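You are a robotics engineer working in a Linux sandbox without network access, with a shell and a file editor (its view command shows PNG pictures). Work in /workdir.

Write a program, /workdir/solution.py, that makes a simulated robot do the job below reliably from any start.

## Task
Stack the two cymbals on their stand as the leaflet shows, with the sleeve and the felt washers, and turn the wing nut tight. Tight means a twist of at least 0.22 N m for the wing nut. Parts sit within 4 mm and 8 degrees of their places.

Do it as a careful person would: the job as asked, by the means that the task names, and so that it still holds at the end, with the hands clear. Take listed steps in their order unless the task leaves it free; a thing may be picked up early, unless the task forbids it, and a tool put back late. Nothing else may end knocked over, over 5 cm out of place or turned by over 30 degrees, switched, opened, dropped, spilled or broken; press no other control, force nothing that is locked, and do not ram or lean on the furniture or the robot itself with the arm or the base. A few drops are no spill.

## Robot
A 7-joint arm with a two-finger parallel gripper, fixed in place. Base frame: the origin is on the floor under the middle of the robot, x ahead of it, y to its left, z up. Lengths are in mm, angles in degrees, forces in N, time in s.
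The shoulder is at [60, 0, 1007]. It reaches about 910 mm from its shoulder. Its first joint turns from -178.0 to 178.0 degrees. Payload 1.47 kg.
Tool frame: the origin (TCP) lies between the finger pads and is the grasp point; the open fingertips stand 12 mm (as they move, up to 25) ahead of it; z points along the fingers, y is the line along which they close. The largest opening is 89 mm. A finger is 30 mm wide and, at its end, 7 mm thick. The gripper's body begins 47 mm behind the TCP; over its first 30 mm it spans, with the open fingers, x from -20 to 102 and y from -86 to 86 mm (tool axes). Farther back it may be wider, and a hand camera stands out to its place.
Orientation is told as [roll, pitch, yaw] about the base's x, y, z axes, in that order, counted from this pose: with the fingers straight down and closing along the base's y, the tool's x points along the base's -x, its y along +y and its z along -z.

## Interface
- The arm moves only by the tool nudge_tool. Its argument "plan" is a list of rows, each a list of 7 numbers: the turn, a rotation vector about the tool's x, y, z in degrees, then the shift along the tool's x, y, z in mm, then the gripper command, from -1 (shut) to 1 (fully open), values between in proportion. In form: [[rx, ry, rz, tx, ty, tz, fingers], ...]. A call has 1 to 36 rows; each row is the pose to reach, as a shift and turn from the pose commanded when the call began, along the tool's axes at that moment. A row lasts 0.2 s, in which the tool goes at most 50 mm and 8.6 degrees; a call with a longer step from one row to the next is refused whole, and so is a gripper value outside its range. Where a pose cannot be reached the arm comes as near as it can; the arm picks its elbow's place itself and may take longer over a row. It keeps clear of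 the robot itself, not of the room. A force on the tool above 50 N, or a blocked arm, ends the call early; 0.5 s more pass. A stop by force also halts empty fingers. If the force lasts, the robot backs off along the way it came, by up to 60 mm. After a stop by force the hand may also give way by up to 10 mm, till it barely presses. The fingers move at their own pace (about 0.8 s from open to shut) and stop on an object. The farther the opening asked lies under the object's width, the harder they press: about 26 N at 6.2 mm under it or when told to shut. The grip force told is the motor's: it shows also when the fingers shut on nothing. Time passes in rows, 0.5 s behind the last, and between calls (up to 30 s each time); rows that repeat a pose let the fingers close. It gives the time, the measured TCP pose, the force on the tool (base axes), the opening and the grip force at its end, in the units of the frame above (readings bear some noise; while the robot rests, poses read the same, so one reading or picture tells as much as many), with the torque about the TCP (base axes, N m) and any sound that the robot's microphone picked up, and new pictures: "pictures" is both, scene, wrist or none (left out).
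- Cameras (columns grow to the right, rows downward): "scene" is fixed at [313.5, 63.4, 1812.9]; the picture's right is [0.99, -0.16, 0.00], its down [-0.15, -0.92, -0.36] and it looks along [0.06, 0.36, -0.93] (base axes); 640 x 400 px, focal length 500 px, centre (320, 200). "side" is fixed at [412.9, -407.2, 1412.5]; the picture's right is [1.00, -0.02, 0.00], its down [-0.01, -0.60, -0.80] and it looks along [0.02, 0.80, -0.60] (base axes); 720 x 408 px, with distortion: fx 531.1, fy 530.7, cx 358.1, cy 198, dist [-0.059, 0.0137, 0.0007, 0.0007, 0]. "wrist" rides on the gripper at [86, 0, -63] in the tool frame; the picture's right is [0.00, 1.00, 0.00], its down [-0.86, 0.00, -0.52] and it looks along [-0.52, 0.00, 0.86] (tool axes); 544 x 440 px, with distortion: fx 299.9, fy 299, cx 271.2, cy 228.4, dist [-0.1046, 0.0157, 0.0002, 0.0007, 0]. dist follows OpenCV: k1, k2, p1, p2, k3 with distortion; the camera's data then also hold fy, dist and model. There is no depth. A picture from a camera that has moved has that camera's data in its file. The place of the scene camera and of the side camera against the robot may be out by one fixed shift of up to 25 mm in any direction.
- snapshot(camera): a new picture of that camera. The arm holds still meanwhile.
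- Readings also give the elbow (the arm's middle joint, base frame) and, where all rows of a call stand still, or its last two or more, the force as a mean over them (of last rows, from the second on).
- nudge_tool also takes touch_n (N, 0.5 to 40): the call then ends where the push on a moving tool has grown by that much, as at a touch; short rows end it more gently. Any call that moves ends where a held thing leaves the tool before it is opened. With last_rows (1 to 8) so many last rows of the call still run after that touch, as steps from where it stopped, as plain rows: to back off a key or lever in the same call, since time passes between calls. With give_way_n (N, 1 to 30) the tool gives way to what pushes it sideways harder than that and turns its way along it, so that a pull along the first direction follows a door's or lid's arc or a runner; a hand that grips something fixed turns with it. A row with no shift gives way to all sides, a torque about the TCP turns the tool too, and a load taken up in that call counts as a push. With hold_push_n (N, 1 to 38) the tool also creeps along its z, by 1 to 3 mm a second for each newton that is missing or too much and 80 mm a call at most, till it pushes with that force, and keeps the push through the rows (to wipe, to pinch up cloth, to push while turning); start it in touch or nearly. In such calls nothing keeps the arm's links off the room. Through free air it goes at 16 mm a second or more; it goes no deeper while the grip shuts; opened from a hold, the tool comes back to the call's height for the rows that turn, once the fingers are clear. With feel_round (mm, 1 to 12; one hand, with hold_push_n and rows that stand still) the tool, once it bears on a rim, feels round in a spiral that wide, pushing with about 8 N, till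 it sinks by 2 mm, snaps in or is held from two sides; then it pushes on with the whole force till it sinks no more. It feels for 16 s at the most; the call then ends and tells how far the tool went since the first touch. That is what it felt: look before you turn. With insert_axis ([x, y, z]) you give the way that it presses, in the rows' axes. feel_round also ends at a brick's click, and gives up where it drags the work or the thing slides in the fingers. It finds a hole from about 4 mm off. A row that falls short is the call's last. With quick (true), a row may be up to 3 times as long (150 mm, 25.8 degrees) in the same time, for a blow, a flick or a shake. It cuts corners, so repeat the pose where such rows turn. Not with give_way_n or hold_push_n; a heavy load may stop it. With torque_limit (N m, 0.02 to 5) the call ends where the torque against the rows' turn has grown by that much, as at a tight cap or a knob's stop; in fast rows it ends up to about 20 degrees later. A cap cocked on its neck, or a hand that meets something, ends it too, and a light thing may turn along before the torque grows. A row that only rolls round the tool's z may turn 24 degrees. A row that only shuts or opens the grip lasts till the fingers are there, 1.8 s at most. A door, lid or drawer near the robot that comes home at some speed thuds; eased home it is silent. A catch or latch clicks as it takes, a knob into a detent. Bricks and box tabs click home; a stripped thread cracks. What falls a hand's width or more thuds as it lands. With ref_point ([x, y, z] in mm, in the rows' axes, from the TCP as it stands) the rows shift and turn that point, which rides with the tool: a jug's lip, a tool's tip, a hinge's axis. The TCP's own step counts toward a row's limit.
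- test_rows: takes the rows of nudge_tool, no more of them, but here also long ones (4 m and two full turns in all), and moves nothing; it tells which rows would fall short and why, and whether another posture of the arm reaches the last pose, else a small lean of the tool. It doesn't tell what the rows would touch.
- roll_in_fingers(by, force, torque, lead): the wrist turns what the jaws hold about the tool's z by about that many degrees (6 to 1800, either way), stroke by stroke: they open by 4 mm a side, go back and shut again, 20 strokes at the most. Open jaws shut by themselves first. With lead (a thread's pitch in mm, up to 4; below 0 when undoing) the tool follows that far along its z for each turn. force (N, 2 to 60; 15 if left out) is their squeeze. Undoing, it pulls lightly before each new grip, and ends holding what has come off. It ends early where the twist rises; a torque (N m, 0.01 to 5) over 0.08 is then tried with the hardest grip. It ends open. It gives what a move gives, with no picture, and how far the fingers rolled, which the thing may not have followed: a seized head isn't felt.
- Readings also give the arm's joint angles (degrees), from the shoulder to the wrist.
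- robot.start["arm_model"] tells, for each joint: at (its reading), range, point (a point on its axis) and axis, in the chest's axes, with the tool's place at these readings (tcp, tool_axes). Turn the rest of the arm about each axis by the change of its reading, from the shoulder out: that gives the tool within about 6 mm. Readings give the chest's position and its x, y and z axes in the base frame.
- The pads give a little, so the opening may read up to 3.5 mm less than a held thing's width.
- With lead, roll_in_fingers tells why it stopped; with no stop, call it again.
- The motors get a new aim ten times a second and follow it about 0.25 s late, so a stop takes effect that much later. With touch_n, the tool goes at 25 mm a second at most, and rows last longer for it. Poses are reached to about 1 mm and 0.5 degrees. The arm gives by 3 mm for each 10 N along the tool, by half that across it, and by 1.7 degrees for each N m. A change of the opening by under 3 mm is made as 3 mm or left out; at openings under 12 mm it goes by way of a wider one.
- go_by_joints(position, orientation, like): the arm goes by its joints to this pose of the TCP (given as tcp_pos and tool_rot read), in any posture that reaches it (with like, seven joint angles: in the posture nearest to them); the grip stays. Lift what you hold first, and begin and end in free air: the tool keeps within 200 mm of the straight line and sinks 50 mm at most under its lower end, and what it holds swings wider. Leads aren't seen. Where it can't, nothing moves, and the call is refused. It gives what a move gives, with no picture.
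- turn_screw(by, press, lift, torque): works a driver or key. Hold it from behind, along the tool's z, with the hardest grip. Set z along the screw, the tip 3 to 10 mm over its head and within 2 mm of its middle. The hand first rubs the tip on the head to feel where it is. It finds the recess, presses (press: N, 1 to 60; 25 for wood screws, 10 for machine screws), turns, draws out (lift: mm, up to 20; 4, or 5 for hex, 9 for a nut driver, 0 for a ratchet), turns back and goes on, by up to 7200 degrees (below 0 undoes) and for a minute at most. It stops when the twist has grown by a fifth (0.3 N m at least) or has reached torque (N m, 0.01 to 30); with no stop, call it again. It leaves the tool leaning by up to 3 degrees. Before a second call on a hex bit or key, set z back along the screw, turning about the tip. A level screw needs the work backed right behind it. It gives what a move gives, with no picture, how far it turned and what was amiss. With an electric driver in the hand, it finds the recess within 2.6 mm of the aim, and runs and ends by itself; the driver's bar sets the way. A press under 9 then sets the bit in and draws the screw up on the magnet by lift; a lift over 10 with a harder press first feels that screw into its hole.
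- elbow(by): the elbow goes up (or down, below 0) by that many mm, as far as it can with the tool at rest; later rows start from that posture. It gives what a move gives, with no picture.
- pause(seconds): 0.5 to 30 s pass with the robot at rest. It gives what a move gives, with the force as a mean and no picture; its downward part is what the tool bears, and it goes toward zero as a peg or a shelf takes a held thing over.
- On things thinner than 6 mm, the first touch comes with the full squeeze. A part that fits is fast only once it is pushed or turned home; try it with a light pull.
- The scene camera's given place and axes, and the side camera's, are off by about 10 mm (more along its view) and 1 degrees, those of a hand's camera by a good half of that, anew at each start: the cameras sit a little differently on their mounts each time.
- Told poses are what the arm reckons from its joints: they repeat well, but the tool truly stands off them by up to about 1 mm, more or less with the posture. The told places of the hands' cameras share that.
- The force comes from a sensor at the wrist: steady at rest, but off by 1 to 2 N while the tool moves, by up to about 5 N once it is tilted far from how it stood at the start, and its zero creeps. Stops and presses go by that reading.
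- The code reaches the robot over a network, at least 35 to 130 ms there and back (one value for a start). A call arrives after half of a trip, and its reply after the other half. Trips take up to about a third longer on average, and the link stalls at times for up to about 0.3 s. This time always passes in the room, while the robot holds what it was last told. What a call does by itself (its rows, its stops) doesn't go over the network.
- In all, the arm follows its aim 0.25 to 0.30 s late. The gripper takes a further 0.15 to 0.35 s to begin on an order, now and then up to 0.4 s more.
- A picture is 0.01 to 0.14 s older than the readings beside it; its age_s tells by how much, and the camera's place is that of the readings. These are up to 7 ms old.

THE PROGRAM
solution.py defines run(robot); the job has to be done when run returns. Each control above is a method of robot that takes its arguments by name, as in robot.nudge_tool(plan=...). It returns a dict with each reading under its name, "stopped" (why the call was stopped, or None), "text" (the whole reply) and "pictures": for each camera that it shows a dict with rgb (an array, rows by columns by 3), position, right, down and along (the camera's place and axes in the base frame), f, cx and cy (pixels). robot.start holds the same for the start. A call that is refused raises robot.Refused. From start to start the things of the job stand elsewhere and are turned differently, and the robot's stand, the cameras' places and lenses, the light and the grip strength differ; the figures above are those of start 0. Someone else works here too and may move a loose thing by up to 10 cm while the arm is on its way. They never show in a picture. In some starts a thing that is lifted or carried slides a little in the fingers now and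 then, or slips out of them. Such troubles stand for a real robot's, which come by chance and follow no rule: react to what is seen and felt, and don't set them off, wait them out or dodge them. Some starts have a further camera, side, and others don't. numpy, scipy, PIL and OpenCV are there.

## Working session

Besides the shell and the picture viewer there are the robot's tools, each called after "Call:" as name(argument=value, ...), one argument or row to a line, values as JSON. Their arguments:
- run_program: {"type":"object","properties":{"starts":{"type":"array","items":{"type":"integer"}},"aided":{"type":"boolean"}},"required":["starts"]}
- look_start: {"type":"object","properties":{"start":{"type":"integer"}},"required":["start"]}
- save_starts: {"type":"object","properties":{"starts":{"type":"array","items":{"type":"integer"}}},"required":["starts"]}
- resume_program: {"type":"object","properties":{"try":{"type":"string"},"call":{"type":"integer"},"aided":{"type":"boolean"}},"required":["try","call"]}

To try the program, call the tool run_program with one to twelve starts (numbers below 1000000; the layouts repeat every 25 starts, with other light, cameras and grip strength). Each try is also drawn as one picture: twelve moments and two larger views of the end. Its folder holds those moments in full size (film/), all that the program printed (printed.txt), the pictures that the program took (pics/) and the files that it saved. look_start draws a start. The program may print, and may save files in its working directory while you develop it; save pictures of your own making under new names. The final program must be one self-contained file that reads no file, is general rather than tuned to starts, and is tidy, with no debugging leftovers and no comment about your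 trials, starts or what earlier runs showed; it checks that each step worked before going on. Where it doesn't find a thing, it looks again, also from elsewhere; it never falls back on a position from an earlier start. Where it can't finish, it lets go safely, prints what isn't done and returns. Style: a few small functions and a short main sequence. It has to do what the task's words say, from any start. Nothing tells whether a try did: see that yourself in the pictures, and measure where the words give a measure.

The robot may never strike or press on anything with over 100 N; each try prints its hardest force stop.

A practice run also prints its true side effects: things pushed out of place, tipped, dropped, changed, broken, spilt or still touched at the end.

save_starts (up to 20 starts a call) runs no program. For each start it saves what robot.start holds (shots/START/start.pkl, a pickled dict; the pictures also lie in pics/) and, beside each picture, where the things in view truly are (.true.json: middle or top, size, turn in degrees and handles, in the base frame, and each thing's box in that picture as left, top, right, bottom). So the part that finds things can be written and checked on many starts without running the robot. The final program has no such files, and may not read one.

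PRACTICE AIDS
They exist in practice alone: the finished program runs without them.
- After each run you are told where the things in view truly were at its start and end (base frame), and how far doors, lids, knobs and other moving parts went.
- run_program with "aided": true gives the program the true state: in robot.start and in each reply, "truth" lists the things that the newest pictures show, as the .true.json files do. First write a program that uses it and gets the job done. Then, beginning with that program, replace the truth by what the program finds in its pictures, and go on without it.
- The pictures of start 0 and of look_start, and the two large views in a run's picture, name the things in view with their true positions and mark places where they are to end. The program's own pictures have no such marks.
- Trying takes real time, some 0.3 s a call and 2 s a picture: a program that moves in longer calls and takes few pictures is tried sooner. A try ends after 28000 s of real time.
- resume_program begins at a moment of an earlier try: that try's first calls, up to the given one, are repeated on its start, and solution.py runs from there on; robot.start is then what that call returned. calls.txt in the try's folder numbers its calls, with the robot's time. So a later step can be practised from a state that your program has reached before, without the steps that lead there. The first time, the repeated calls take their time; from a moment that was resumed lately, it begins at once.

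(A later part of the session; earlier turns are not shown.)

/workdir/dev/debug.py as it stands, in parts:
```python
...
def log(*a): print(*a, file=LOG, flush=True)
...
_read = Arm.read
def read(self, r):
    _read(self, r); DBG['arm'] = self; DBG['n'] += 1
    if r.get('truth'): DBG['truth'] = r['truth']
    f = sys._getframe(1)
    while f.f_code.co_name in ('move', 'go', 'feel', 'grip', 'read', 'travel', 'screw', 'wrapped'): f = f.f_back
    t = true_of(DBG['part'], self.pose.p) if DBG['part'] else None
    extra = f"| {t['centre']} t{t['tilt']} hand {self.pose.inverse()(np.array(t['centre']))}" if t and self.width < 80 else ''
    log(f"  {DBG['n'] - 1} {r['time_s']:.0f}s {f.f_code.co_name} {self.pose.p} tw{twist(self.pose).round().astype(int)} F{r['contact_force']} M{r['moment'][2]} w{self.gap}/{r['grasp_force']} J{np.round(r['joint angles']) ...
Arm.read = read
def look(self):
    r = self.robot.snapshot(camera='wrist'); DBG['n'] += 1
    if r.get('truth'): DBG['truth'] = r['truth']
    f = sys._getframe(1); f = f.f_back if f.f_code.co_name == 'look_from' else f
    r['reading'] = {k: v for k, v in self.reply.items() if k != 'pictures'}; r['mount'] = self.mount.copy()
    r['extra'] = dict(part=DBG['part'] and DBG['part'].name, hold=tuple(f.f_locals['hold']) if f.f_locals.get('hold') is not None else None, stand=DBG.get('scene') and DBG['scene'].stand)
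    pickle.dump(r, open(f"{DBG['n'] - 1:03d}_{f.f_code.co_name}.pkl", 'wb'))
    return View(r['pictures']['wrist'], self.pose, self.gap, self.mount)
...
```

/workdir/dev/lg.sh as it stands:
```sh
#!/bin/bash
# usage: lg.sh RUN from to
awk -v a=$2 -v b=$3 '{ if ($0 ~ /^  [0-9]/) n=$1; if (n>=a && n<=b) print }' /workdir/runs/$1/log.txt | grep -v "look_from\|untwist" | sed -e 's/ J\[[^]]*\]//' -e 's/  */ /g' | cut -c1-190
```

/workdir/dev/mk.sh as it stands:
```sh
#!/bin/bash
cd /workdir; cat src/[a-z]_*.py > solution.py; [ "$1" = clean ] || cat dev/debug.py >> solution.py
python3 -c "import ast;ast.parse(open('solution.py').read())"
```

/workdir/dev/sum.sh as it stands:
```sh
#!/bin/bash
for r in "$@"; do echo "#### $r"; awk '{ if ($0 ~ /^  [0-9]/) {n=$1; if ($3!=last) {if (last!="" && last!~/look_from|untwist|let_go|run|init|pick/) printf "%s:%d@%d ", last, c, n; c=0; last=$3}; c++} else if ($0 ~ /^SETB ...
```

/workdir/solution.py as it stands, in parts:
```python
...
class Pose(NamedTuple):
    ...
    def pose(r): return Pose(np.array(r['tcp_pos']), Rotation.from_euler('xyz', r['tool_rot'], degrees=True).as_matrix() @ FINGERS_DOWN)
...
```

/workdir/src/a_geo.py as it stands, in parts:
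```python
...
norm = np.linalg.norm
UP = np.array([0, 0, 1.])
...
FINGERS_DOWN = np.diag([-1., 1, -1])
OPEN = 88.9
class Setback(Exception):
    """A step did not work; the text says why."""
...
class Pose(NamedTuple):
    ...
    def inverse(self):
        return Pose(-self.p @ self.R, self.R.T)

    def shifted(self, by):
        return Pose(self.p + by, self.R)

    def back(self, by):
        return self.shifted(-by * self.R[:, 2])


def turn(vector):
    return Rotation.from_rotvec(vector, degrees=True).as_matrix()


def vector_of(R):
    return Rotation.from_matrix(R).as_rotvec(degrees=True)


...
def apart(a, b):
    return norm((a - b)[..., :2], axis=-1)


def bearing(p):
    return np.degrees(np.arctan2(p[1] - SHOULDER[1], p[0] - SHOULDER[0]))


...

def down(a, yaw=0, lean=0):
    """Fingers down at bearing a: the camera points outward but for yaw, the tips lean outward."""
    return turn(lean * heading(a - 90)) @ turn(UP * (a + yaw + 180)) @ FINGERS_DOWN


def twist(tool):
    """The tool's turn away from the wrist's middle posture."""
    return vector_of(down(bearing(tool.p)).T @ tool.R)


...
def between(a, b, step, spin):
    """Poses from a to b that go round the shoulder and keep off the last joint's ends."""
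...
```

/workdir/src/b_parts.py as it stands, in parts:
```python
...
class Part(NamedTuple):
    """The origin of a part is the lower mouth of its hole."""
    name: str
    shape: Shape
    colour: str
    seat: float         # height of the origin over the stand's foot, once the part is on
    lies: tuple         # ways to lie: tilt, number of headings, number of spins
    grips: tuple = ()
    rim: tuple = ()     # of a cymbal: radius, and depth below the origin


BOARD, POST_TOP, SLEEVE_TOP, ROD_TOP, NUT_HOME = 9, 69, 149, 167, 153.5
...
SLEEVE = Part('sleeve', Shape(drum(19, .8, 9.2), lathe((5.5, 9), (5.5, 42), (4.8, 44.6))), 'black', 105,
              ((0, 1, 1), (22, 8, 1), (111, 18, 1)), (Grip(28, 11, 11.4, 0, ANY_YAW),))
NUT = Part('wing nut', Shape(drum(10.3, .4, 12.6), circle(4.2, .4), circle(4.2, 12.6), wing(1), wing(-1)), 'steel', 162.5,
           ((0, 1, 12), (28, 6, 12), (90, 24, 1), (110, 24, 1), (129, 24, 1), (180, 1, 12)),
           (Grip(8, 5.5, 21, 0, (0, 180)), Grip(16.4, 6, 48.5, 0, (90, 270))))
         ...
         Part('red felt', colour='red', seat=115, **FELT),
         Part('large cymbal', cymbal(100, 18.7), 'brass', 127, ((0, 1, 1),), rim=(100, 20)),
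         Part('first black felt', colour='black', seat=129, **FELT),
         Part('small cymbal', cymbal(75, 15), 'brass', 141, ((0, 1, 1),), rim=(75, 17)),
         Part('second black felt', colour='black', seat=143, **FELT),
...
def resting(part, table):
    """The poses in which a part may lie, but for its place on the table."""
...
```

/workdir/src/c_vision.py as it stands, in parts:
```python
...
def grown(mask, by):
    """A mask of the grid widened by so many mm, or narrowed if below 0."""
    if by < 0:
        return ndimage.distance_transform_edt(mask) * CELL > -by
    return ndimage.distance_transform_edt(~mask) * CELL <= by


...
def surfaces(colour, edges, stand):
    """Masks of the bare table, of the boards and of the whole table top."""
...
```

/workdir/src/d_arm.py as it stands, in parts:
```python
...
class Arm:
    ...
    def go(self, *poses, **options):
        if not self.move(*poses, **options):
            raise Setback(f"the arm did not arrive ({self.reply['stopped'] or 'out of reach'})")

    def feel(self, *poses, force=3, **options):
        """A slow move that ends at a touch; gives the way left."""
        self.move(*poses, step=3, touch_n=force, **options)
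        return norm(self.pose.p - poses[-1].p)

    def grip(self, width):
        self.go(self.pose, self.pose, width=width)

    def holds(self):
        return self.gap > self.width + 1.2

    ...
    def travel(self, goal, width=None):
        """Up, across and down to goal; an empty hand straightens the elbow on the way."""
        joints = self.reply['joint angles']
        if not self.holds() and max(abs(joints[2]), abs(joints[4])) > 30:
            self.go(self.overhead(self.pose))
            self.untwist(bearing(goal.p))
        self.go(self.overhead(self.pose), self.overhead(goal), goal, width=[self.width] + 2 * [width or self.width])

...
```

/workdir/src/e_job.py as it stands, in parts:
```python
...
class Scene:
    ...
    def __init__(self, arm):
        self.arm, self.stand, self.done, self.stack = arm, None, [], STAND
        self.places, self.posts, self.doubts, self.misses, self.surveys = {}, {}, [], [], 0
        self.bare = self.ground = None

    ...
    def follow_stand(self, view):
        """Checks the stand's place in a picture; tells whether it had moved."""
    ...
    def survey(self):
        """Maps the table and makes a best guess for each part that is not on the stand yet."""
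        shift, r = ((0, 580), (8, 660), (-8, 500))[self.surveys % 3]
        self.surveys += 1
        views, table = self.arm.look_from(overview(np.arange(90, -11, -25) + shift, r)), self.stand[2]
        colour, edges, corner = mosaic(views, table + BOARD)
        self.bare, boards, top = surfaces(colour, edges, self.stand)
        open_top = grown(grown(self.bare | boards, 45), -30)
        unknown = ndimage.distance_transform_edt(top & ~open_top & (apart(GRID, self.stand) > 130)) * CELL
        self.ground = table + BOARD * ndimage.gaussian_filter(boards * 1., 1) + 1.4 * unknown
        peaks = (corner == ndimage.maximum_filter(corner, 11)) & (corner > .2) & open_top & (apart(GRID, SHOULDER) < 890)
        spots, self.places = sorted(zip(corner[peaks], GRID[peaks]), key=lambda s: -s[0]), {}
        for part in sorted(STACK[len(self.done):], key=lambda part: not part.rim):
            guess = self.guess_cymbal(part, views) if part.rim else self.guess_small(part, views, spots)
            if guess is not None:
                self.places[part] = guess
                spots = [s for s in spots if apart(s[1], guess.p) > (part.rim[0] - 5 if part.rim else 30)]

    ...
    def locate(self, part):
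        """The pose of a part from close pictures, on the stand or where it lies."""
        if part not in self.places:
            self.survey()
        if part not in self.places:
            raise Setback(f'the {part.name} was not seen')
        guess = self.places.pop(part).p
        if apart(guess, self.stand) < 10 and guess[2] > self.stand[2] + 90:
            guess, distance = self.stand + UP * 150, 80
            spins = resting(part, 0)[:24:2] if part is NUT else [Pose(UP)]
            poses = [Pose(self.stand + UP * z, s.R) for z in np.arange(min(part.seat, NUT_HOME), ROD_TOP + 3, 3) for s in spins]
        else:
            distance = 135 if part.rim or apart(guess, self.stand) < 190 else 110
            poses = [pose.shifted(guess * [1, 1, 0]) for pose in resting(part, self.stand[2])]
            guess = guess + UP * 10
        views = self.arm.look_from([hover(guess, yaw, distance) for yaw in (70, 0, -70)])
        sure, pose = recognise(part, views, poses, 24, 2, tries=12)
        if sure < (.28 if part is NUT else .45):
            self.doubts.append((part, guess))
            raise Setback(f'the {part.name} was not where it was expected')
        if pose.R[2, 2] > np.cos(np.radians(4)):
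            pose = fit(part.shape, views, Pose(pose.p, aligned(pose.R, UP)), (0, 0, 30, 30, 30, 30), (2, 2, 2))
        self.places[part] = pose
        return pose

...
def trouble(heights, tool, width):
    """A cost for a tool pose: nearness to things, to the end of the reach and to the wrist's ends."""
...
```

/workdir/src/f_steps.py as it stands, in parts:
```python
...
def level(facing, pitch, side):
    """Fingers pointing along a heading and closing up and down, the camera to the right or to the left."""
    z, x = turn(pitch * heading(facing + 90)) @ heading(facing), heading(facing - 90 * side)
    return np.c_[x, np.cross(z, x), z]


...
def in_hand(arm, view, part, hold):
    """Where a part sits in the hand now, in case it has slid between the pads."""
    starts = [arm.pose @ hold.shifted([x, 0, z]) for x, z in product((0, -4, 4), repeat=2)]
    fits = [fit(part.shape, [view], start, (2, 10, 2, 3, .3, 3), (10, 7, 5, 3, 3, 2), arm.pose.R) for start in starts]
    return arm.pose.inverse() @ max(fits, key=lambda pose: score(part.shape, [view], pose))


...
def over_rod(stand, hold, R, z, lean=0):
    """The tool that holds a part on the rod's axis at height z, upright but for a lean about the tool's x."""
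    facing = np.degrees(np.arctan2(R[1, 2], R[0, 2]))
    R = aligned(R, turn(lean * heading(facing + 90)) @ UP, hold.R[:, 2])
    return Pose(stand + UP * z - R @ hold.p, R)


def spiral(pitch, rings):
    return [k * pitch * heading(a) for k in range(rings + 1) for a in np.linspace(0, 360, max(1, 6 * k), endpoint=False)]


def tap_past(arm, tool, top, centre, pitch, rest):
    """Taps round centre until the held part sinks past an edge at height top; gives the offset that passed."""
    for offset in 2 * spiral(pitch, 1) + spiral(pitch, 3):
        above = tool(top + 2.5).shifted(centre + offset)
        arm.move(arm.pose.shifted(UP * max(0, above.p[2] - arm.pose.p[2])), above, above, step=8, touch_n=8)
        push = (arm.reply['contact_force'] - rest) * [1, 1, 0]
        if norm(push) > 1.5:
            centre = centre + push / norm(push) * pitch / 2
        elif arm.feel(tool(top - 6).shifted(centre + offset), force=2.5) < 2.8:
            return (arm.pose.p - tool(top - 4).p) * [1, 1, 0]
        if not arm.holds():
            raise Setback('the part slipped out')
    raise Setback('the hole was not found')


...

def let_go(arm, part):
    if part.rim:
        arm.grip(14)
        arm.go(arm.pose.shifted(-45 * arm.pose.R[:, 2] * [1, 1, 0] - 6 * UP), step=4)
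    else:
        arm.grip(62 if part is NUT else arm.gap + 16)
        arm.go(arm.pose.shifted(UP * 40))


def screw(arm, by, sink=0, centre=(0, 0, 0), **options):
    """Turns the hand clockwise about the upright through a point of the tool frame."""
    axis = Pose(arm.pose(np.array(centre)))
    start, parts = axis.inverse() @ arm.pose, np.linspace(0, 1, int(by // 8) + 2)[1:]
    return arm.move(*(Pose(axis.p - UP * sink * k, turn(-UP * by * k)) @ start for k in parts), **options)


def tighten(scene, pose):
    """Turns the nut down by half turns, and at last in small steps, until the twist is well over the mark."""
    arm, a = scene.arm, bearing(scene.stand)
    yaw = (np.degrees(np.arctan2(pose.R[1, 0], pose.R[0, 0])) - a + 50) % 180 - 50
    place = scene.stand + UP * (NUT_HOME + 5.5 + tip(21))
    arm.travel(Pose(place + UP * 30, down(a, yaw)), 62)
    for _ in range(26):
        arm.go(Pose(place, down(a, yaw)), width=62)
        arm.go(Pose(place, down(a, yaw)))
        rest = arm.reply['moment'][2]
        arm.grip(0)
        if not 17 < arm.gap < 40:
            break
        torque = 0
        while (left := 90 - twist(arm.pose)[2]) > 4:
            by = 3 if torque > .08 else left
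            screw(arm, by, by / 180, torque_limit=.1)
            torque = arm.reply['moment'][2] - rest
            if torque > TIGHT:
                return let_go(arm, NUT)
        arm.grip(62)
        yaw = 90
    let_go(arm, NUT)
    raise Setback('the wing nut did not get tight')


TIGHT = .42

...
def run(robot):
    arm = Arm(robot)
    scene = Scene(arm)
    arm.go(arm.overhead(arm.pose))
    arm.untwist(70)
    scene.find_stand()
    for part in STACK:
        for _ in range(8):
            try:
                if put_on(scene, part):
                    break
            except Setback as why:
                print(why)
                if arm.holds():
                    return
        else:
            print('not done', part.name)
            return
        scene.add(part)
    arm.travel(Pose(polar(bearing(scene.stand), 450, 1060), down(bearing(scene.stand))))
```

```bash
cd /workdir; python3 - <<'E'
s=open('src/d_arm.py').read()
a=s.index('    def read'); b=s.index('    def go(')
s=s[:a]+'''    def read(self, reply, aim=None):
        """Takes in a reply. Rows count from the aim, which a stop sets to the measured pose."""
        self.reply, self.gap = reply, reply['gripper_width']
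        R = Rotation.from_euler('xyz', reply['tool_rot'], degrees=True).as_matrix()
        self.pose = Pose(np.array(reply['tcp_pos']), R @ FINGERS_DOWN)
        arrived = aim and not reply['stopped'] and norm(self.pose.p - aim.p) < 6 and norm(vector_of(aim.R.T @ self.pose.R)) < 3
        self.aim = aim if arrived else self.pose
        return arrived

    def move(self, *poses, width=None, step=45, spin=8.3, **options):
        """Goes through the poses, with one opening or one for each; tells whether it arrived."""
        way = []
        widths = np.broadcast_to(self.width if width is None else width, len(poses))
        for a, b, w in zip((self.aim, *poses), poses, widths):
            way += [(pose, min(w, OPEN)) for pose in between(a, b, step, spin)]
        self.width = way[-1][1]
        for rows in (way[i:i + 36] for i in range(0, len(way), 36)):
            steps = [(self.aim.inverse() @ pose, w) for pose, w in rows]
            plan = [[*vector_of(t.R), *t.p, 2 * w / OPEN - 1] for t, w in steps]
            if not self.read(self.robot.nudge_tool(plan=plan, **options), rows[-1][0]):
                return False
        return True

'''+s[b:]
s=s.replace("self.go(self.pose, self.pose, width=width)","self.go(self.aim, self.aim, width=width)")
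open('src/d_arm.py','w').write(s)

s=open('src/f_steps.py').read()
a=s.index('def tap_past'); b=s.index('def let_go')
s=s[:a]+'''def tap_past(arm, tool, top, pitch):
    """Taps round with a held part until it sinks past an edge; tool is the pose for height 0, and is given back corrected."""
    arm.go(tool.shifted(UP * (top + 10)))
    rest, centre = np.array(arm.reply['contact_force']), tool.shifted(UP * top)
    for offset in spiral(pitch, 1) + spiral(pitch, 4):
        above = centre.shifted(offset + UP * 2.5)
        arm.move(arm.aim.shifted(UP * max(0, above.p[2] - arm.aim.p[2])), above, above, step=8, touch_n=8)
        push = (arm.reply['contact_force'] - rest) * [1, 1, 0]
        if norm(push) > 1.5:
            centre = centre.shifted(push / norm(push) * pitch / 2)
        elif arm.feel(centre.shifted(offset - UP * 7), force=2.5) < 3.2:
            return Pose(np.r_[arm.pose.p[:2], tool.p[2]], tool.R)
        if not arm.holds():
            raise Setback('the part slipped out')
    raise Setback('the hole was not found')


def thread_on(scene, part, hold):
    """Lowers a held part over the rod and the sleeve to its seat."""
    arm, a = scene.arm, bearing(scene.stand)
    ways = [down(a, 120 if part is NUT else 0)]
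    if part.rim:
        side = np.sign(-hold.R[1, 2])
        ways = [level(a + side * off, 4, side) for off in (45, 30, 60, 20, 75)]
    heights = scene.heights(part)
    tools = [over_rod(scene.stand, hold, R, 0, part.lean) for R in ways]
    tool = min(tools, key=lambda tool: round(trouble(heights, tool.shifted(UP * ROD_TOP), 14) / 8))
    arm.travel(tool.shifted(UP * (ROD_TOP + 30)))
    for _ in range(3):
        view, before = arm.look(), scene.stand
        if not scene.follow_stand(view):
            break
        tool = tool.shifted(scene.stand - before)
        arm.go(tool.shifted(UP * (ROD_TOP + 30)))
    seen = in_hand(arm, view, part, hold)
    tight = part is SLEEVE or part is NUT
    found = tap_past(arm, tool, ROD_TOP, 1.1 if tight else 3)
    if not tight:
        found = tap_past(arm, found if apart(found.p, tool.p) > 2 else tool, SLEEVE_TOP, .9)
    for _ in range(4 * (part is not NUT)):
        if arm.feel(found.shifted(UP * (part.seat - 1)), force=8 if tight else 4) < 4:
            break
        found = Pose(np.r_[arm.pose.p[:2], tool.p[2]], tool.R)


'''+s[b:]
s=s.replace("    arm.go(tool.shifted(UP * (top + 10)))\n    rest, centre","    rest, centre")
s=s.replace("def tap_past(arm, tool, top, pitch):","def tap_past(arm, tool, top, pitch, rest):").replace("    rest, centre = np.array(arm.reply['contact_force']), tool.shifted(UP * top)","    centre = tool.shifted(UP * top)")
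s=s.replace("    tight = part is SLEEVE or part is NUT\n","    tight, rest = part is SLEEVE or part is NUT, np.array(arm.reply['contact_force'])\n    arm.go(tool.shifted(UP * (ROD_TOP + 15)))\n").replace("1.1 if tight else 3)","1.1 if tight else 3, rest)").replace("SLEEVE_TOP, .9)","SLEEVE_TOP, .9, rest)")
a=s.index('        torque = 0\n'); b=s.index('        arm.grip(62)\n        yaw = 90')
s=s[:a]+'''        screw(arm, 90 - twist(arm.aim)[2], .9, torque_limit=.15)
        while twist(arm.aim)[2] < 87:
            screw(arm, 3)
            if arm.reply['moment'][2] - rest > TIGHT:
                return let_go(arm, NUT)
'''+s[b:]
s=s.replace("""    axis = Pose(arm.pose(np.array(centre)))
    start, parts = axis.inverse() @ arm.pose,""","""    axis = Pose(arm.aim(np.array(centre)))
    start, parts = axis.inverse() @ arm.aim,""")
s=s.replace("        arm.go(Pose(place, down(a, yaw)))\n","")
s=s.replace("TIGHT = .42","TIGHT = .38")
s=s.replace("""                print(why)
                if arm.holds():
                    return""","""                print(why)
                if arm.holds():
                    return
                arm.move(arm.pose.back(40), touch_n=10)""")
open('src/f_steps.py','w').write(s)

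s=open('src/b_parts.py').read()
s=s.replace("    rim: tuple = ()     # of a cymbal: radius, and depth below the origin\n","    rim: tuple = ()     # of a cymbal: radius, and depth below the origin\n    lean: float = 0     # its tilt as it goes on, which keeps the lower finger clear\n")
s=s.replace("rim=(100, 20))","rim=(100, 20), lean=4)").replace("rim=(75, 17))","rim=(75, 17), lean=10)")
open('src/b_parts.py','w').write(s)

s=open('src/e_job.py').read()
a=s.index("        self.bare, boards, top = surfaces"); b=s.index("        peaks =")
s=s[:a]+'''        if self.bare is None:
            self.bare, boards, top = surfaces(colour, edges, self.stand)
            self.open = grown(grown(self.bare | boards, 45), -30)
            unknown = ndimage.distance_transform_edt(top & ~self.open & (apart(GRID, self.stand) > 130)) * CELL
            self.ground = table + BOARD * ndimage.gaussian_filter(boards * 1., 1) + 1.4 * unknown
'''+s[b:].replace("& open_top &","& self.open &")
s=s.replace("self.bare = self.ground = None","self.bare = self.open = self.ground = None")
s=s.replace("spins = resting(part, 0)[:24:2] if part is NUT else [Pose(UP)]","spins = resting(part, 0)[:24:2] if part is NUT else [Pose(UP, turn(12 * v)) for v in spiral(1, 2 * bool(part.rim))]")
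open('src/e_job.py','w').write(s)
s=open('src/f_steps.py').read()
a=s.index('def spiral'); b=s.index('def tap_past')
sp=s[a:b]; s=s[:a]+s[b:]
open('src/f_steps.py','w').write(s)
s=open('src/a_geo.py').read()
s=s.replace("def down(",sp+"def down(")
open('src/a_geo.py','w').write(s)
s=open('dev/debug.py').read()
s=s.replace("def read(self, r):\n    _read(self, r);","def read(self, r, aim=None):\n    out = _read(self, r, aim);")
s=s.replace("Arm.read = read","    if aim and not r['stopped'] and norm(self.pose.p - aim.p) > 2: log('RESIDUAL', self.pose.p - aim.p, [l for l in r['text'].split('\\n') if l.split(':')[0] not in KNOWN])\n    return out\nKNOWN = ('time_s', 'tcp_pos', 'tool_rot', 'contact_force', 'moment', 'gripper_width', 'grasp_force', 'joint angles', 'elbow', \"joints allow a turn about the tool's z of\", 'chest position', 'chest axes')\nArm.read = read")
open('dev/debug.py','w').write(s)
E
dev/mk.sh
```

```text
(no output)
```

Call:
run_program(
  starts=[100,104,107,119],
  aided=true,
)

```text
start 100: the program ran to its end; ended at 782 s after 413 calls; force stops 0; side effects: none; picture: runs/019_start100/film.png
truly, at the start (base frame, mm): cymbal stand middle [528.0, 413.0, 823.0], turned -41.0 degrees; cymbal sleeve middle [711.0, 77.0, 771.0], turned 22.0 degrees; red felt washer middle [197.0, 593.0, 755.0], turned 12.0 degrees; large cymbal middle [337.0, 641.0, 800.0], turned -42.0 degrees; black felt washer middle [114.0, 669.0, 746.0], turned 46.0 degrees; small cymbal middle [783.0, 238.0, 801.0], turned -49.0 degrees; black felt washer middle [309.0, 438.0, 752.0], turned -60.0 degrees; wing nut middle [665.0, 113.0, 761.0], turned 20.0 degrees
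truly, at the end (base frame, mm): cymbal stand middle [527.0, 413.0, 823.0], turned -42.0 degrees; cymbal sleeve middle [527.0, 413.0, 867.0], turned 65.0 degrees; red felt washer middle [527.0, 413.0, 861.0], turned -5.0 degrees; large cymbal middle [527.0, 412.0, 857.0], turned -57.0 degrees; black felt washer middle [527.0, 413.0, 888.0], turned -3.0 degrees; small cymbal middle [526.0, 413.0, 872.0], turned -12.0 degrees; black felt washer middle [526.0, 413.0, 874.0], turned -155.0 degrees; wing nut middle [527.0, 413.0, 905.0], turned -169.0 degrees

start 104: the program ran to its end; ended at 836 s after 419 calls; force stops 0; side effects: none; picture: runs/019_start104/film.png
truly, at the start (base frame, mm): cymbal stand middle [553.0, 239.0, 823.0], turned -29.0 degrees; cymbal sleeve middle [596.0, 67.0, 762.0], turned 88.0 degrees; red felt washer middle [135.0, 433.0, 751.0], turned -98.0 degrees; large cymbal middle [354.0, 488.0, 800.0], turned -43.0 degrees; black felt washer middle [204.0, 563.0, 746.0], turned -39.0 degrees; small cymbal middle [794.0, 64.0, 801.0], turned -46.0 degrees; black felt washer middle [240.0, 332.0, 755.0], turned -81.0 degrees; wing nut middle [679.0, -13.0, 761.0], turned -71.0 degrees; cymbal board middle [755.0, 25.0, 779.0], turned -46.0 degrees
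truly, at the end (base frame, mm): cymbal stand middle [553.0, 239.0, 823.0], turned -29.0 degrees; cymbal sleeve middle [553.0, 239.0, 867.0], turned 100.0 degrees; red felt washer middle [553.0, 238.0, 861.0], turned 156.0 degrees; large cymbal middle [553.0, 239.0, 857.0], turned -61.0 degrees; black felt washer middle [553.0, 239.0, 874.0], turned -81.0 degrees; small cymbal middle [553.0, 239.0, 872.0], turned -10.0 degrees; black felt washer middle [553.0, 239.0, 888.0], turned -116.0 degrees; wing nut middle [553.0, 239.0, 905.0], turned 1.0 degrees; felt board middle [324.0, 455.0, 779.0], turned -43.0 degrees
the arm did not arrive (stopped in row 17: the held thing left the tool; the commanded pose is now the measured one)
the wing nut was not where it was expected
the wing nut was not where it was expected

start 107: the program ran to its end; ended at 646 s after 401 calls; force stops 0; side effects: cy felt2 is still touched; picture: runs/019_start107/film.png
truly, at the start (base frame, mm): cymbal stand middle [482.0, 362.0, 823.0], turned -32.0 degrees; cymbal sleeve middle [620.0, 52.0, 771.0], turned -177.0 degrees; red felt washer middle [179.0, 478.0, 755.0], turned -105.0 degrees; large cymbal middle [322.0, 606.0, 800.0], turned -43.0 degrees; black felt washer middle [190.0, 704.0, 746.0], turned -42.0 degrees; small cymbal middle [756.0, 180.0, 801.0], turned -41.0 degrees; black felt washer middle [122.0, 639.0, 746.0], turned 170.0 degrees; wing nut middle [564.0, 99.0, 761.0], turned 144.0 degrees
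truly, at the end (base frame, mm): cymbal stand middle [482.0, 362.0, 823.0], turned -32.0 degrees; cymbal sleeve middle [482.0, 362.0, 867.0], turned -122.0 degrees; red felt washer middle [482.0, 362.0, 861.0], turned -126.0 degrees; large cymbal middle [483.0, 362.0, 858.0], turned -55.0 degrees; black felt washer middle [482.0, 362.0, 875.0], turned -82.0 degrees; small cymbal middle [482.0, 362.0, 873.0], turned -2.0 degrees; black felt washer middle [484.0, 362.0, 900.0], turned 130.0 degrees; wing nut middle [564.0, 99.0, 761.0], turned 144.0 degrees; felt board middle [292.0, 573.0, 779.0], turned -43.0 degrees; cymbal leaflet middle [736.0, 603.0, 873.0], turned -37.0 degrees; cymbal board middle [720.0, 139.0, 779.0], turned -41.0 degrees
the arm did not arrive (stopped in row 10: the held thing left the tool; the commanded pose is now the measured one)
the red felt was not where it was expected
the hole was not found

start 119: the program ran to its end; ended at 617 s after 391 calls; force stops 0; side effects: cy bell is still touched; picture: runs/019_start119/film.png
truly, at the start (base frame, mm): cymbal stand middle [463.0, 311.0, 823.0], turned -73.0 degrees; cymbal sleeve middle [741.0, -46.0, 762.0], turned 151.0 degrees; red felt washer middle [333.0, 447.0, 746.0], turned 159.0 degrees; large cymbal middle [279.0, 576.0, 800.0], turned -45.0 degrees; black felt washer middle [122.0, 636.0, 746.0], turned -30.0 degrees; small cymbal middle [720.0, 147.0, 801.0], turned -47.0 degrees; black felt washer middle [248.0, 418.0, 755.0], turned -64.0 degrees; wing nut middle [697.0, 33.0, 761.0], turned 33.0 degrees; felt board middle [247.0, 544.0, 779.0], turned -45.0 degrees
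truly, at the end (base frame, mm): cymbal stand middle [463.0, 311.0, 823.0], turned -73.0 degrees; cymbal sleeve middle [463.0, 311.0, 867.0], turned -166.0 degrees; red felt washer middle [464.0, 312.0, 861.0], turned -119.0 degrees; large cymbal middle [463.0, 312.0, 858.0], turned -61.0 degrees; black felt washer middle [122.0, 636.0, 746.0], turned -30.0 degrees; small cymbal middle [466.0, 327.0, 900.0], turned -1.0 degrees; black felt washer middle [464.0, 312.0, 875.0], turned -75.0 degrees; wing nut middle [697.0, 33.0, 761.0], turned 33.0 degrees; cymbal board middle [680.0, 110.0, 779.0], turned -47.0 degrees; felt board middle [247.0, 545.0, 779.0], turned -45.0 degrees; cymbal leaflet middle [707.0, 593.0, 873.0], turned -29.0 degrees
the fingers did not get the red felt
the fingers did not get the red felt
the fingers did not get the first black felt
the first black felt was not where it was expected
the hole was not found
```

```bash
cd /workdir; dev/sum.sh 019_start100 019_start104 019_start107 019_start119; grep -h "RESIDUAL" runs/019_*/log.txt | cut -c1-200 | head; grep -h in_hand runs/019_*/log.txt | sed 's/.*score/score/' | cut -c1-120
```

```text
#### 019_start100

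== sleeve thread_on:2@54 tap_past:12@66 thread_on:1@67 
== red felt thread_on:2@90 tap_past:18@108 thread_on:4@112 
== large cymbal thread_on:2@135 tap_past:22@157 thread_on:1@158 
== first black felt thread_on:2@183 tap_past:8@191 thread_on:4@195 
== small cymbal thread_on:2@220 tap_past:27@247 thread_on:1@248 
== second black felt thread_on:2@273 tap_past:6@279 thread_on:1@280 
== wing nut thread_on:2@303 tap_past:14@317 put_on:1@318 tighten:79@405 
#### 019_start104

== sleeve thread_on:2@54 tap_past:2@56 thread_on:1@57 
== red felt thread_on:2@80 tap_past:4@84 thread_on:1@85 
== large cymbal thread_on:2@108 tap_past:27@135 thread_on:1@136 
== first black felt thread_on:2@161 tap_past:12@173 thread_on:1@174 
== small cymbal thread_on:2@199 tap_past:10@209 thread_on:1@210 
== second black felt thread_on:2@237 tap_past:18@255 thread_on:1@256 
== wing nut 
   !! SETBACK in put_on the arm did not arrive (stopped in row 17: the held thing left the tool; the commanded pose is now the measured one) @278
thread_on:1@279 
   !! SETBACK in put_on the wing nut was not where it was expected @284

   !! SETBACK in put_on the wing nut was not where it was expected @301
set_down:4@332 thread_on:2@347 tap_past:2@349 put_on:1@350 tighten:53@411 
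#### 019_start107

== sleeve thread_on:2@54 tap_past:10@64 thread_on:1@65 
== red felt 
   !! SETBACK in put_on the arm did not arrive (stopped in row 10: the held thing left the tool; the commanded pose is now the measured one) @91
thread_on:1@92 
   !! SETBACK in put_on the red felt was not where it was expected @97
thread_on:2@127 tap_past:18@145 thread_on:1@146 
== large cymbal thread_on:2@169 tap_past:14@183 thread_on:1@184 
== first black felt thread_on:2@209 tap_past:20@229 thread_on:1@230 
== small cymbal thread_on:2@255 tap_past:10@265 thread_on:1@266 
== second black felt thread_on:2@291 
   !! SETBACK in put_on the hole was not found @401

#### 019_start119

== sleeve thread_on:2@52 tap_past:2@54 thread_on:1@55 
== red felt 
   !! SETBACK in put_on the fingers did not get the red felt @75

   !! SETBACK in put_on the fingers did not get the red felt @89
thread_on:2@108 tap_past:14@122 thread_on:1@123 
== large cymbal thread_on:2@146 tap_past:10@156 thread_on:1@157 
== first black felt 
   !! SETBACK in put_on the fingers did not get the first black felt @178

   !! SETBACK in put_on the first black felt was not where it was expected @184
thread_on:2@214 tap_past:14@228 thread_on:1@229 
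== small cymbal thread_on:2@254 
   !! SETBACK in put_on the hole was not found @391

RESIDUAL [-0.7 -1.2 -1.6] []
RESIDUAL [-0.7 -1.3 -2.1] []
RESIDUAL [-1.8 -0.8 -1.8] []
RESIDUAL [-1.5 -1.2 -1.8] []
RESIDUAL [-0.2  0.1 -2. ] []
RESIDUAL [ 0.2 -1.5  2. ] []
RESIDUAL [ 0.1 -1.   2.6] []
RESIDUAL [0.6 1.2 2.1] []
RESIDUAL [0.6 1.1 2.1] ['mean force: [-0.29, -0.99, -2.43]']
RESIDUAL [-0.2 -0.6  2.7] []
score 0.62 prior err [-0.9  0.5 -2.4] tilt 0.4/1 seen err [-4.  -1.3 -3.6] tilt 8.1/1
score 0.44 prior err [-0.   0.5  4.9] tilt 0.1/1 seen err [-1.5 -0.8 -0.3] tilt 2.9/1
score 0.63 prior err [-5.3 -0.5 -0.4] tilt 4.1/4 seen err [-6.3 -2.1 -1. ] tilt 4.7/4
score 0.40 prior err [1.  1.1 5.3] tilt 0.2/0 seen err [-1.1 -0.7 -0.6] tilt 1.1/0
score 0.62 prior err [-0.9 -0.9 -0.3] tilt 10.0/10 seen err [-3.3 -2.  -0.3] tilt 10.3/10
score 0.43 prior err [0.2 0.8 0.4] tilt 0.1/0 seen err [-3.2 -1.6 -1.8] tilt 2.2/0
score 0.17 prior err [-0.3  0.2  0.3] tilt 0.4/0 seen err [ 5.2 -1.8 -3. ] tilt 2.6/0
score 0.67 prior err [0.8 0.3 1.7] tilt 0.3/0 seen err [-4.4 -1.4 -4.9] tilt 8.5/0
score 0.53 prior err [-0.1  1.   0.3] tilt 0.2/1 seen err [-0.8  0.5 -0.1] tilt 2.0/1
score 0.71 prior err [-1.2 -1.  -0.6] tilt 4.2/5 seen err [ 1.1  4.6 -0.1] tilt 4.9/5
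score 0.45 prior err [0.4 0.5 0.7] tilt 0.1/0 seen err [-3.4 -1.5 -2.5] tilt 1.5/0
score 0.64 prior err [-0.3  0.9  0.1] tilt 9.9/10 seen err [-2.1 -5.7  0.2] tilt 9.8/10
score 0.49 prior err [-0.2  1.2  1.3] tilt 0.2/0 seen err [-3.3 -0.4 -1. ] tilt 0.5/0
score 0.51 prior err [0.9 0.6 0.8] tilt 0.1/0 seen err [-1.6  2.5  3.3] tilt 1.0/0
score 0.63 prior err [-0.2 -0.5  0.4] tilt 0.2/0 seen err [-3.7 -2.8 -5.6] tilt 8.0/0
score 0.42 prior err [ 0.7  0.6 -0.2] tilt 0.3/0 seen err [-2.9 -2.2 -3.4] tilt 1.5/0
score 0.60 prior err [-0.2 -0.8  0.1] tilt 4.2/4 seen err [-1.7 -2.  -0.2] tilt 4.9/4
score 0.44 prior err [ 1.   0.4 -1.6] tilt 0.2/0 seen err [ -5.3  -5.1 -11.2] tilt 33.0/0
score 0.62 prior err [ 0.2  0.6 -0. ] tilt 9.9/10 seen err [-0.2 -5.2  0.2] tilt 9.9/10
score 0.39 prior err [ 0.8 -0.2  0.2] tilt 0.1/0 seen err [-3.  -3.5 -4.6] tilt 1.3/0
score 0.63 prior err [ 1.3  0.1 -0.9] tilt 0.3/0 seen err [-3.1 -1.9 -5.7] tilt 7.4/0
score 0.43 prior err [ 0.2 -0.8 -0.9] tilt 0.1/0 seen err [-0.1 -1.  -0.6] tilt 1.4/0
score 0.59 prior err [-0.6 -0.6 -0.6] tilt 3.9/4 seen err [-0.3 -1.9 -0.5] tilt 3.9/4
score 0.40 prior err [ 1.3  0.4 -1.6] tilt 0.2/0 seen err [ 0.3 -0.4 -1.4] tilt 1.5/0
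score 0.67 prior err [ 1.1 -8.6 -0.3] tilt 10.1/10 seen err [ -0.  -13.   -0.5] tilt 9.9/10
```

```bash
cd /workdir; c() { dev/lg.sh $1 $2 $3 | sed -e 's/tw\[[^]]*\]//' -e 's/ M[-0-9.]*//' -e 's/^ [0-9]* [0-9]*s/ /' | cut -c1-130; echo; }; c 019_start100 84 112;  c 019_start100 128 139; c 019_start107 86 92; c 019_start107 286 303;
```

```text
  pick_small [194.7 594. 776.5]  F[-0.3, -0.4, 2.0] w31.5/6.1 | [195.0, 594.0, 755.0] t0 hand [ 0.1 0.2 21.5]
  pick_small [194.9 593.7 801.1]  F[-0.1, 0.3, -0.6] w31.5/6.2 | [196.0, 594.0, 779.0] t0 hand [ 0.8 0.8 22.1]
  pick_small [195.2 593.8 845.8]  F[0.1, 0.3, -0.3] w31.5/6.4 | [196.0, 594.0, 824.0] t0 hand [ 0.5 0.6 21.8]
  thread_on [526.6 413.3 964. ]  F[-0.2, 0.2, -0.6] w31.5/6.2 | [527.0, 413.0, 939.0] t1 hand [ 0.1 0.4 25. ]
follow False [527. 413.9 740.6] score 0.70
in_hand prior [ 0.4 0. 27.1] seen [-1.3 -0.1 32.2] turn [0.6 2.7 0. ] score 0.44 prior err [-0. 0.5 4.9] tilt 0.1/1 seen err [-1.5
  thread_on [526.1 413.7 950.3]  F[0.1, 0.2, -0.6] w31.5/6.4 | [527.0, 413.0, 925.0] t1 hand [ 0.2 1. 25.3]
  tap_past [526.4 413.6 936.5]  F[0.0, 0.4, -0.6] w31.5/5.6 | [527.0, 413.0, 911.0] t1 hand [ 0. 0.8 25.5]
  tap_past [526.4 413.6 927.2]  F[0.1, 0.2, -0.7] w31.5/6.3 | [527.0, 413.0, 902.0] t1 hand [ 0. 0.8 25.2]
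  tap_past [526.7 413.7 920.6]  F[-0.5, -0.2, 2.6] w31.5/6.6 | [527.0, 413.0, 895.0] t1 hand [-0.3 0.6 25.6]
  tap_past [526.6 413.7 920.6]  F[0.3, 0.3, 0.3] w31.5/6.6 TOUCH | [527.0, 413.0, 895.0] t1 hand [-0.2 0.7 25.6]
  tap_past [527.6 413.5 920.6]  F[-0.5, 0.4, 2.0] w31.5/5.8 | [528.0, 413.0, 895.0] t1 hand [-0.1 0.6 25.6]
  tap_past [527.6 413.6 920.5]  F[-0.3, 0.3, 0.4] w31.5/5.8 TOUCH | [528.0, 413.0, 895.0] t1 hand [-0.1 0.6 25.5]
  tap_past [526.9 414.5 920.3]  F[0.2, -0.3, 1.4] w31.5/6.4 | [528.0, 414.0, 895.0] t1 hand [ 0.4 1. 25.3]
  tap_past [526.8 414.6 920.3]  F[0.0, -0.1, 0.2] w31.5/6.1 TOUCH | [527.0, 414.0, 895.0] t1 hand [-0.3 0.4 25.3]
  tap_past [526.1 414.7 920.6]  F[1.1, 0.2, 1.7] w31.5/6.1 | [527.0, 414.0, 895.0] t1 hand [ 0.2 1. 25.6]
  tap_past [526.1 414.9 920.5]  F[-0.3, 0.3, 0.7] w31.5/5.6 TOUCH | [527.0, 414.0, 895.0] t1 hand [ 0.1 1.1 25.5]
  tap_past [526.1 413.8 920.6]  F[0.2, 1.0, 1.9] w31.5/6.3 | [527.0, 413.0, 895.0] t1 hand [ 0.1 1.1 25.6]
  tap_past [526. 413.3 920.4]  F[-0.2, 0.4, 0.6] w31.5/5.8 TOUCH | [526.0, 413.0, 895.0] t1 hand [-0.2 0.1 25.4]
  tap_past [525.9 413.4 920.4]  F[-0.1, 0.6, 1.6] w31.5/6.1 | [526.0, 413.0, 895.0] t1 hand [-0.2 0.3 25.4]
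  tap_past [526.1 413.5 920.4]  F[-0.1, 0.5, 0.3] w31.5/6.2 TOUCH | [527.0, 413.0, 895.0] t1 hand [ 0.3 0.9 25.4]
  tap_past [526.8 412.2 920.4]  F[-0.2, 0.7, 2.1] w31.5/5.5 | [528.0, 412.0, 895.0] t1 hand [ 0.7 0.9 25.4]
  tap_past [527.2 412.4 920. ]  F[-0.3, 0.2, -1.6] w31.5/6.0 TOUCH | [528.0, 412.0, 894.0] t1 hand [ 0.3 0.7 26. ]
  tap_past [526.2 413.8 919.1]  F[0.0, 0.6, -0.5] w31.5/6.1 | [527.0, 413.0, 894.0] t1 hand [ 0.1 1. 25.1]
  tap_past [526.6 413.7 910.1]  F[0.0, 0.3, -0.3] w31.5/5.8 | [527.0, 414.0, 885.0] t1 hand [ 0.5 -0. 25.1]
  thread_on [526.8 414. 886.3]  F[-0.3, 0.4, 0.3] w31.5/5.7 TOUCH | [527.0, 413.0, 861.0] t0 hand [-0.5 0.8 25.3]
  thread_on [526.5 414. 886.3]  F[-0.5, 0.3, 0.1] w31.5/5.7 TOUCH | [527.0, 413.0, 861.0] t0 hand [-0.3 1. 25.3]
  thread_on [526.6 414.1 886.3]  F[-0.5, 0.1, 0.3] w31.5/6.0 TOUCH | [527.0, 414.0, 861.0] t0 hand [ 0.2 0.3 25.3]
  thread_on [526.6 414.1 886.3]  F[-0.1, 0.1, -0.1] w31.5/6.0 TOUCH | [527.0, 414.0, 861.0] t0 hand [ 0.2 0.3 25.3]
  let_go [526.7 414.1 886.3]  F[0.0, 0.5, -0.5] w47.1/0.0 | [527.0, 413.0, 861.0] t0 hand [-0.6 0.9 25.3]

  pick_cymbal [347.8 545.3 828.7]  F[-0.4, 0.7, -2.3] w13.7/0.1 | [337.0, 640.0, 805.0] t17 hand [-0. 9.9 97.7]
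  pick_cymbal [348. 545.5 822.7]  F[-0.8, -1.4, -2.5] w2.3/24.6 | [337.0, 640.0, 805.0] t17 hand [-0.2 3.1 96.7]
  pick_cymbal [348.1 546.3 824. ]  F[-0.2, -0.5, -1.9] w2.3/24.4 | [337.0, 641.0, 807.0] t17 hand [-0.3 2.9 96.8]
RESIDUAL [0.6 1.1 2.1] ['mean force: [-0.29, -0.99, -2.43]']
  pick_cymbal [348. 547.6 850.3]  F[-0.6, 0.4, -3.6] w2.3/25.2 | [337.0, 642.0, 833.0] t17 hand [-0.2 3.1 96.6]
  thread_on [521.2 315.4 927. ]  F[-1.6, 0.9, -4.2] w2.3/25.3 | [533.0, 413.0, 930.0] t4 hand [ 5.3 3.7 98.1]
follow False [527. 413.9 740.6] score 0.61
in_hand prior [ 0. -4.9 98.5] seen [-0.9 -4.4 96.9] turn [-0.6 -1.5 -0.1] score 0.63 prior err [-5.3 -0.5 -0.4] tilt 4.1/4 seen er
  thread_on [520.7 316. 912.1]  F[-1.6, 1.3, -4.2] w2.3/24.2 | [532.0, 414.0, 915.0] t4 hand [ 4.9 3.8 98.5]
  tap_past [520.6 316.2 899.1]  F[-1.7, 1.2, -4.1] w2.3/24.7 | [532.0, 414.0, 903.0] t4 hand [ 5. 2.9 98.4]
  tap_past [520.8 316.3 892.6]  F[-1.8, 1.2, -2.8] w2.3/24.4 TOUCH | [532.0, 414.0, 897.0] t3 hand [ 4.8 3. 98.3]
  tap_past [523.2 315.8 898. ]  F[-1.3, 1.3, -4.4] w2.3/24.9 | [535.0, 413.0, 901.0] t4 hand [ 5.5 3.5 97.7]
  tap_past [524.1 316.7 893.1]  F[-1.6, 1.0, -2.7] w2.3/24.7 TOUCH | [536.0, 414.0, 897.0] t4 hand [ 5.6 2.9 97.9]
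  tap_past [521.7 318.1 898.4]  F[-1.4, 1.1, -3.9] w2.3/25.2 | [532.0, 416.0, 901.0] t5 hand [ 4.8 3.4 98.3]

  pick_small [179.1 478.8 800.4]  F[0.3, -0.2, 0.1] w47.1/0.1 | [179.0, 478.0, 755.0] t0 hand [-0.5 0.8 45.4]
  pick_small [178.8 478.8 774.8]  F[0.1, -0.4, -0.1] w47.1/0.1 | [179.0, 478.0, 755.0] t0 hand [-0.2 0.9 19.8]
  pick_small [178.8 478.8 775.1]  F[-0.1, -0.2, 0.1] w31.2/6.9 | [179.0, 479.0, 755.0] t0 hand [ 0.3 -0. 20.1]
  pick_small [179.1 479. 799.7]  F[0.2, -0.3, -0.3] w30.8/7.5 | [179.0, 479.0, 780.0] t0 hand [-0.1 0. 19.7]
  pick_small [178.8 478.8 845.4]  F[0.1, -0.5, 0.5] w30.8/7.4 | [179.0, 479.0, 825.0] t0 hand [ 0.2 0. 20.4]
  thread_on [ 374.2 430.1 1009.6]  F[0.2, -0.4, -0.5] w27.9/0.0 stopped in row 10: the held thing left the tool; the commanded pos
SETBACK in put_on the arm did not arrive (stopped in row 10: the held thing left the tool; the commanded pose is now the measured 
  run [ 374.6 430.1 1049.5]  F[0.3, -0.5, 0.1] w27.9/0.0 | [280.0, 455.0, 755.0] t0 hand [-63.2 -74. 294.7]
== red felt

  pick_small [122.3 638.1 789.5]  F[-0.1, -0.4, -0.2] w31.2/8.4 | [122.0, 638.0, 770.0] t0 hand [-0.2 -0.3 19.5]
  pick_small [122.7 639. 834.6]  F[-0.2, -0.3, -0.6] w31.2/8.7 | [122.0, 639.0, 815.0] t0 hand [-0.1 -0.8 19.6]
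  thread_on [482.1 361.4 962. ]  F[0.0, -0.1, 0.0] w31.2/8.7 | [482.0, 362.0, 942.0] t0 hand [ 0.3 -0.7 20. ]
follow False [482.5 362.6 740.1] score 0.64
in_hand prior [ 0.8 -0. 25.8] seen [-4.3 -0.1 30.6] turn [ 0.6 -1.2 0. ] score 0.39 prior err [ 0.8 -0.2 0.2] tilt 0.1/0 seen err 
  thread_on [481.5 362.1 947.6]  F[-0.1, -0.3, -0.1] w31.2/9.0 | [481.0, 362.0, 928.0] t0 hand [-0.4 -0.4 19.6]
  tap_past [481.3 362. 934.8]  F[0.2, -0.3, 0.0] w31.2/8.5 | [481.0, 362.0, 915.0] t0 hand [-0.2 -0.3 19.8]
  tap_past [481.4 361.9 925.2]  F[0.0, -0.3, -0.2] w31.2/8.6 | [481.0, 362.0, 905.0] t0 hand [-0.2 -0.5 20.2]
  tap_past [481.3 361.9 916.3]  F[-0.2, -0.4, 0.1] w31.2/8.8 | [481.0, 362.0, 896.0] t0 hand [-0.1 -0.4 20.3]
  tap_past [481.3 361.8 914.8]  F[0.0, -0.4, 0.3] w31.2/9.0 TOUCH | [481.0, 362.0, 895.0] t0 hand [-0.1 -0.5 19.8]
  tap_past [483.3 362. 917.5]  F[-0.1, -0.4, -0.1] w31.2/7.9 | [483.0, 362.0, 897.0] t0 hand [-0.2 -0.3 20.5]
  tap_past [483.3 362.3 914.8]  F[-0.1, -0.4, 0.5] w31.2/8.9 TOUCH | [483.0, 362.0, 895.0] t0 hand [-0.4 -0.1 19.8]
  tap_past [482. 363.1 916.9]  F[-0.2, -0.6, -0.4] w31.2/8.8 | [482.0, 363.0, 897.0] t0 hand [-0. -0.1 19.9]
  tap_past [482.2 363. 914.6]  F[0.0, -0.5, 0.4] w31.2/8.8 TOUCH | [482.0, 363.0, 895.0] t0 hand [-0.1 -0.3 19.6]
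  tap_past [481.1 362.5 917.5]  F[0.1, 0.0, -0.2] w31.2/8.4 | [481.0, 363.0, 898.0] t0 hand [ 0.2 -0.4 19.5]
  tap_past [481.6 362.9 914.7]  F[-0.3, -0.3, 0.3] w31.2/8.8 TOUCH | [481.0, 363.0, 895.0] t0 hand [-0.5 -0.5 19.7]
  tap_past [480.6 361.6 917.6]  F[-0.1, -0.3, 0.0] w31.2/8.5 | [481.0, 362.0, 898.0] t1 hand [ 0.6 -0.2 19.6]
  tap_past [480.6 361.5 914.7]  F[-0.3, -0.5, 0.5] w31.2/8.4 TOUCH | [481.0, 362.0, 895.0] t0 hand [ 0.7 -0.3 19.7]
  tap_past [481.6 361.5 917.3]  F[0.0, -0.3, -0.1] w31.2/8.8 | [481.0, 362.0, 897.0] t0 hand [-0.1 -0.9 20.3]
```

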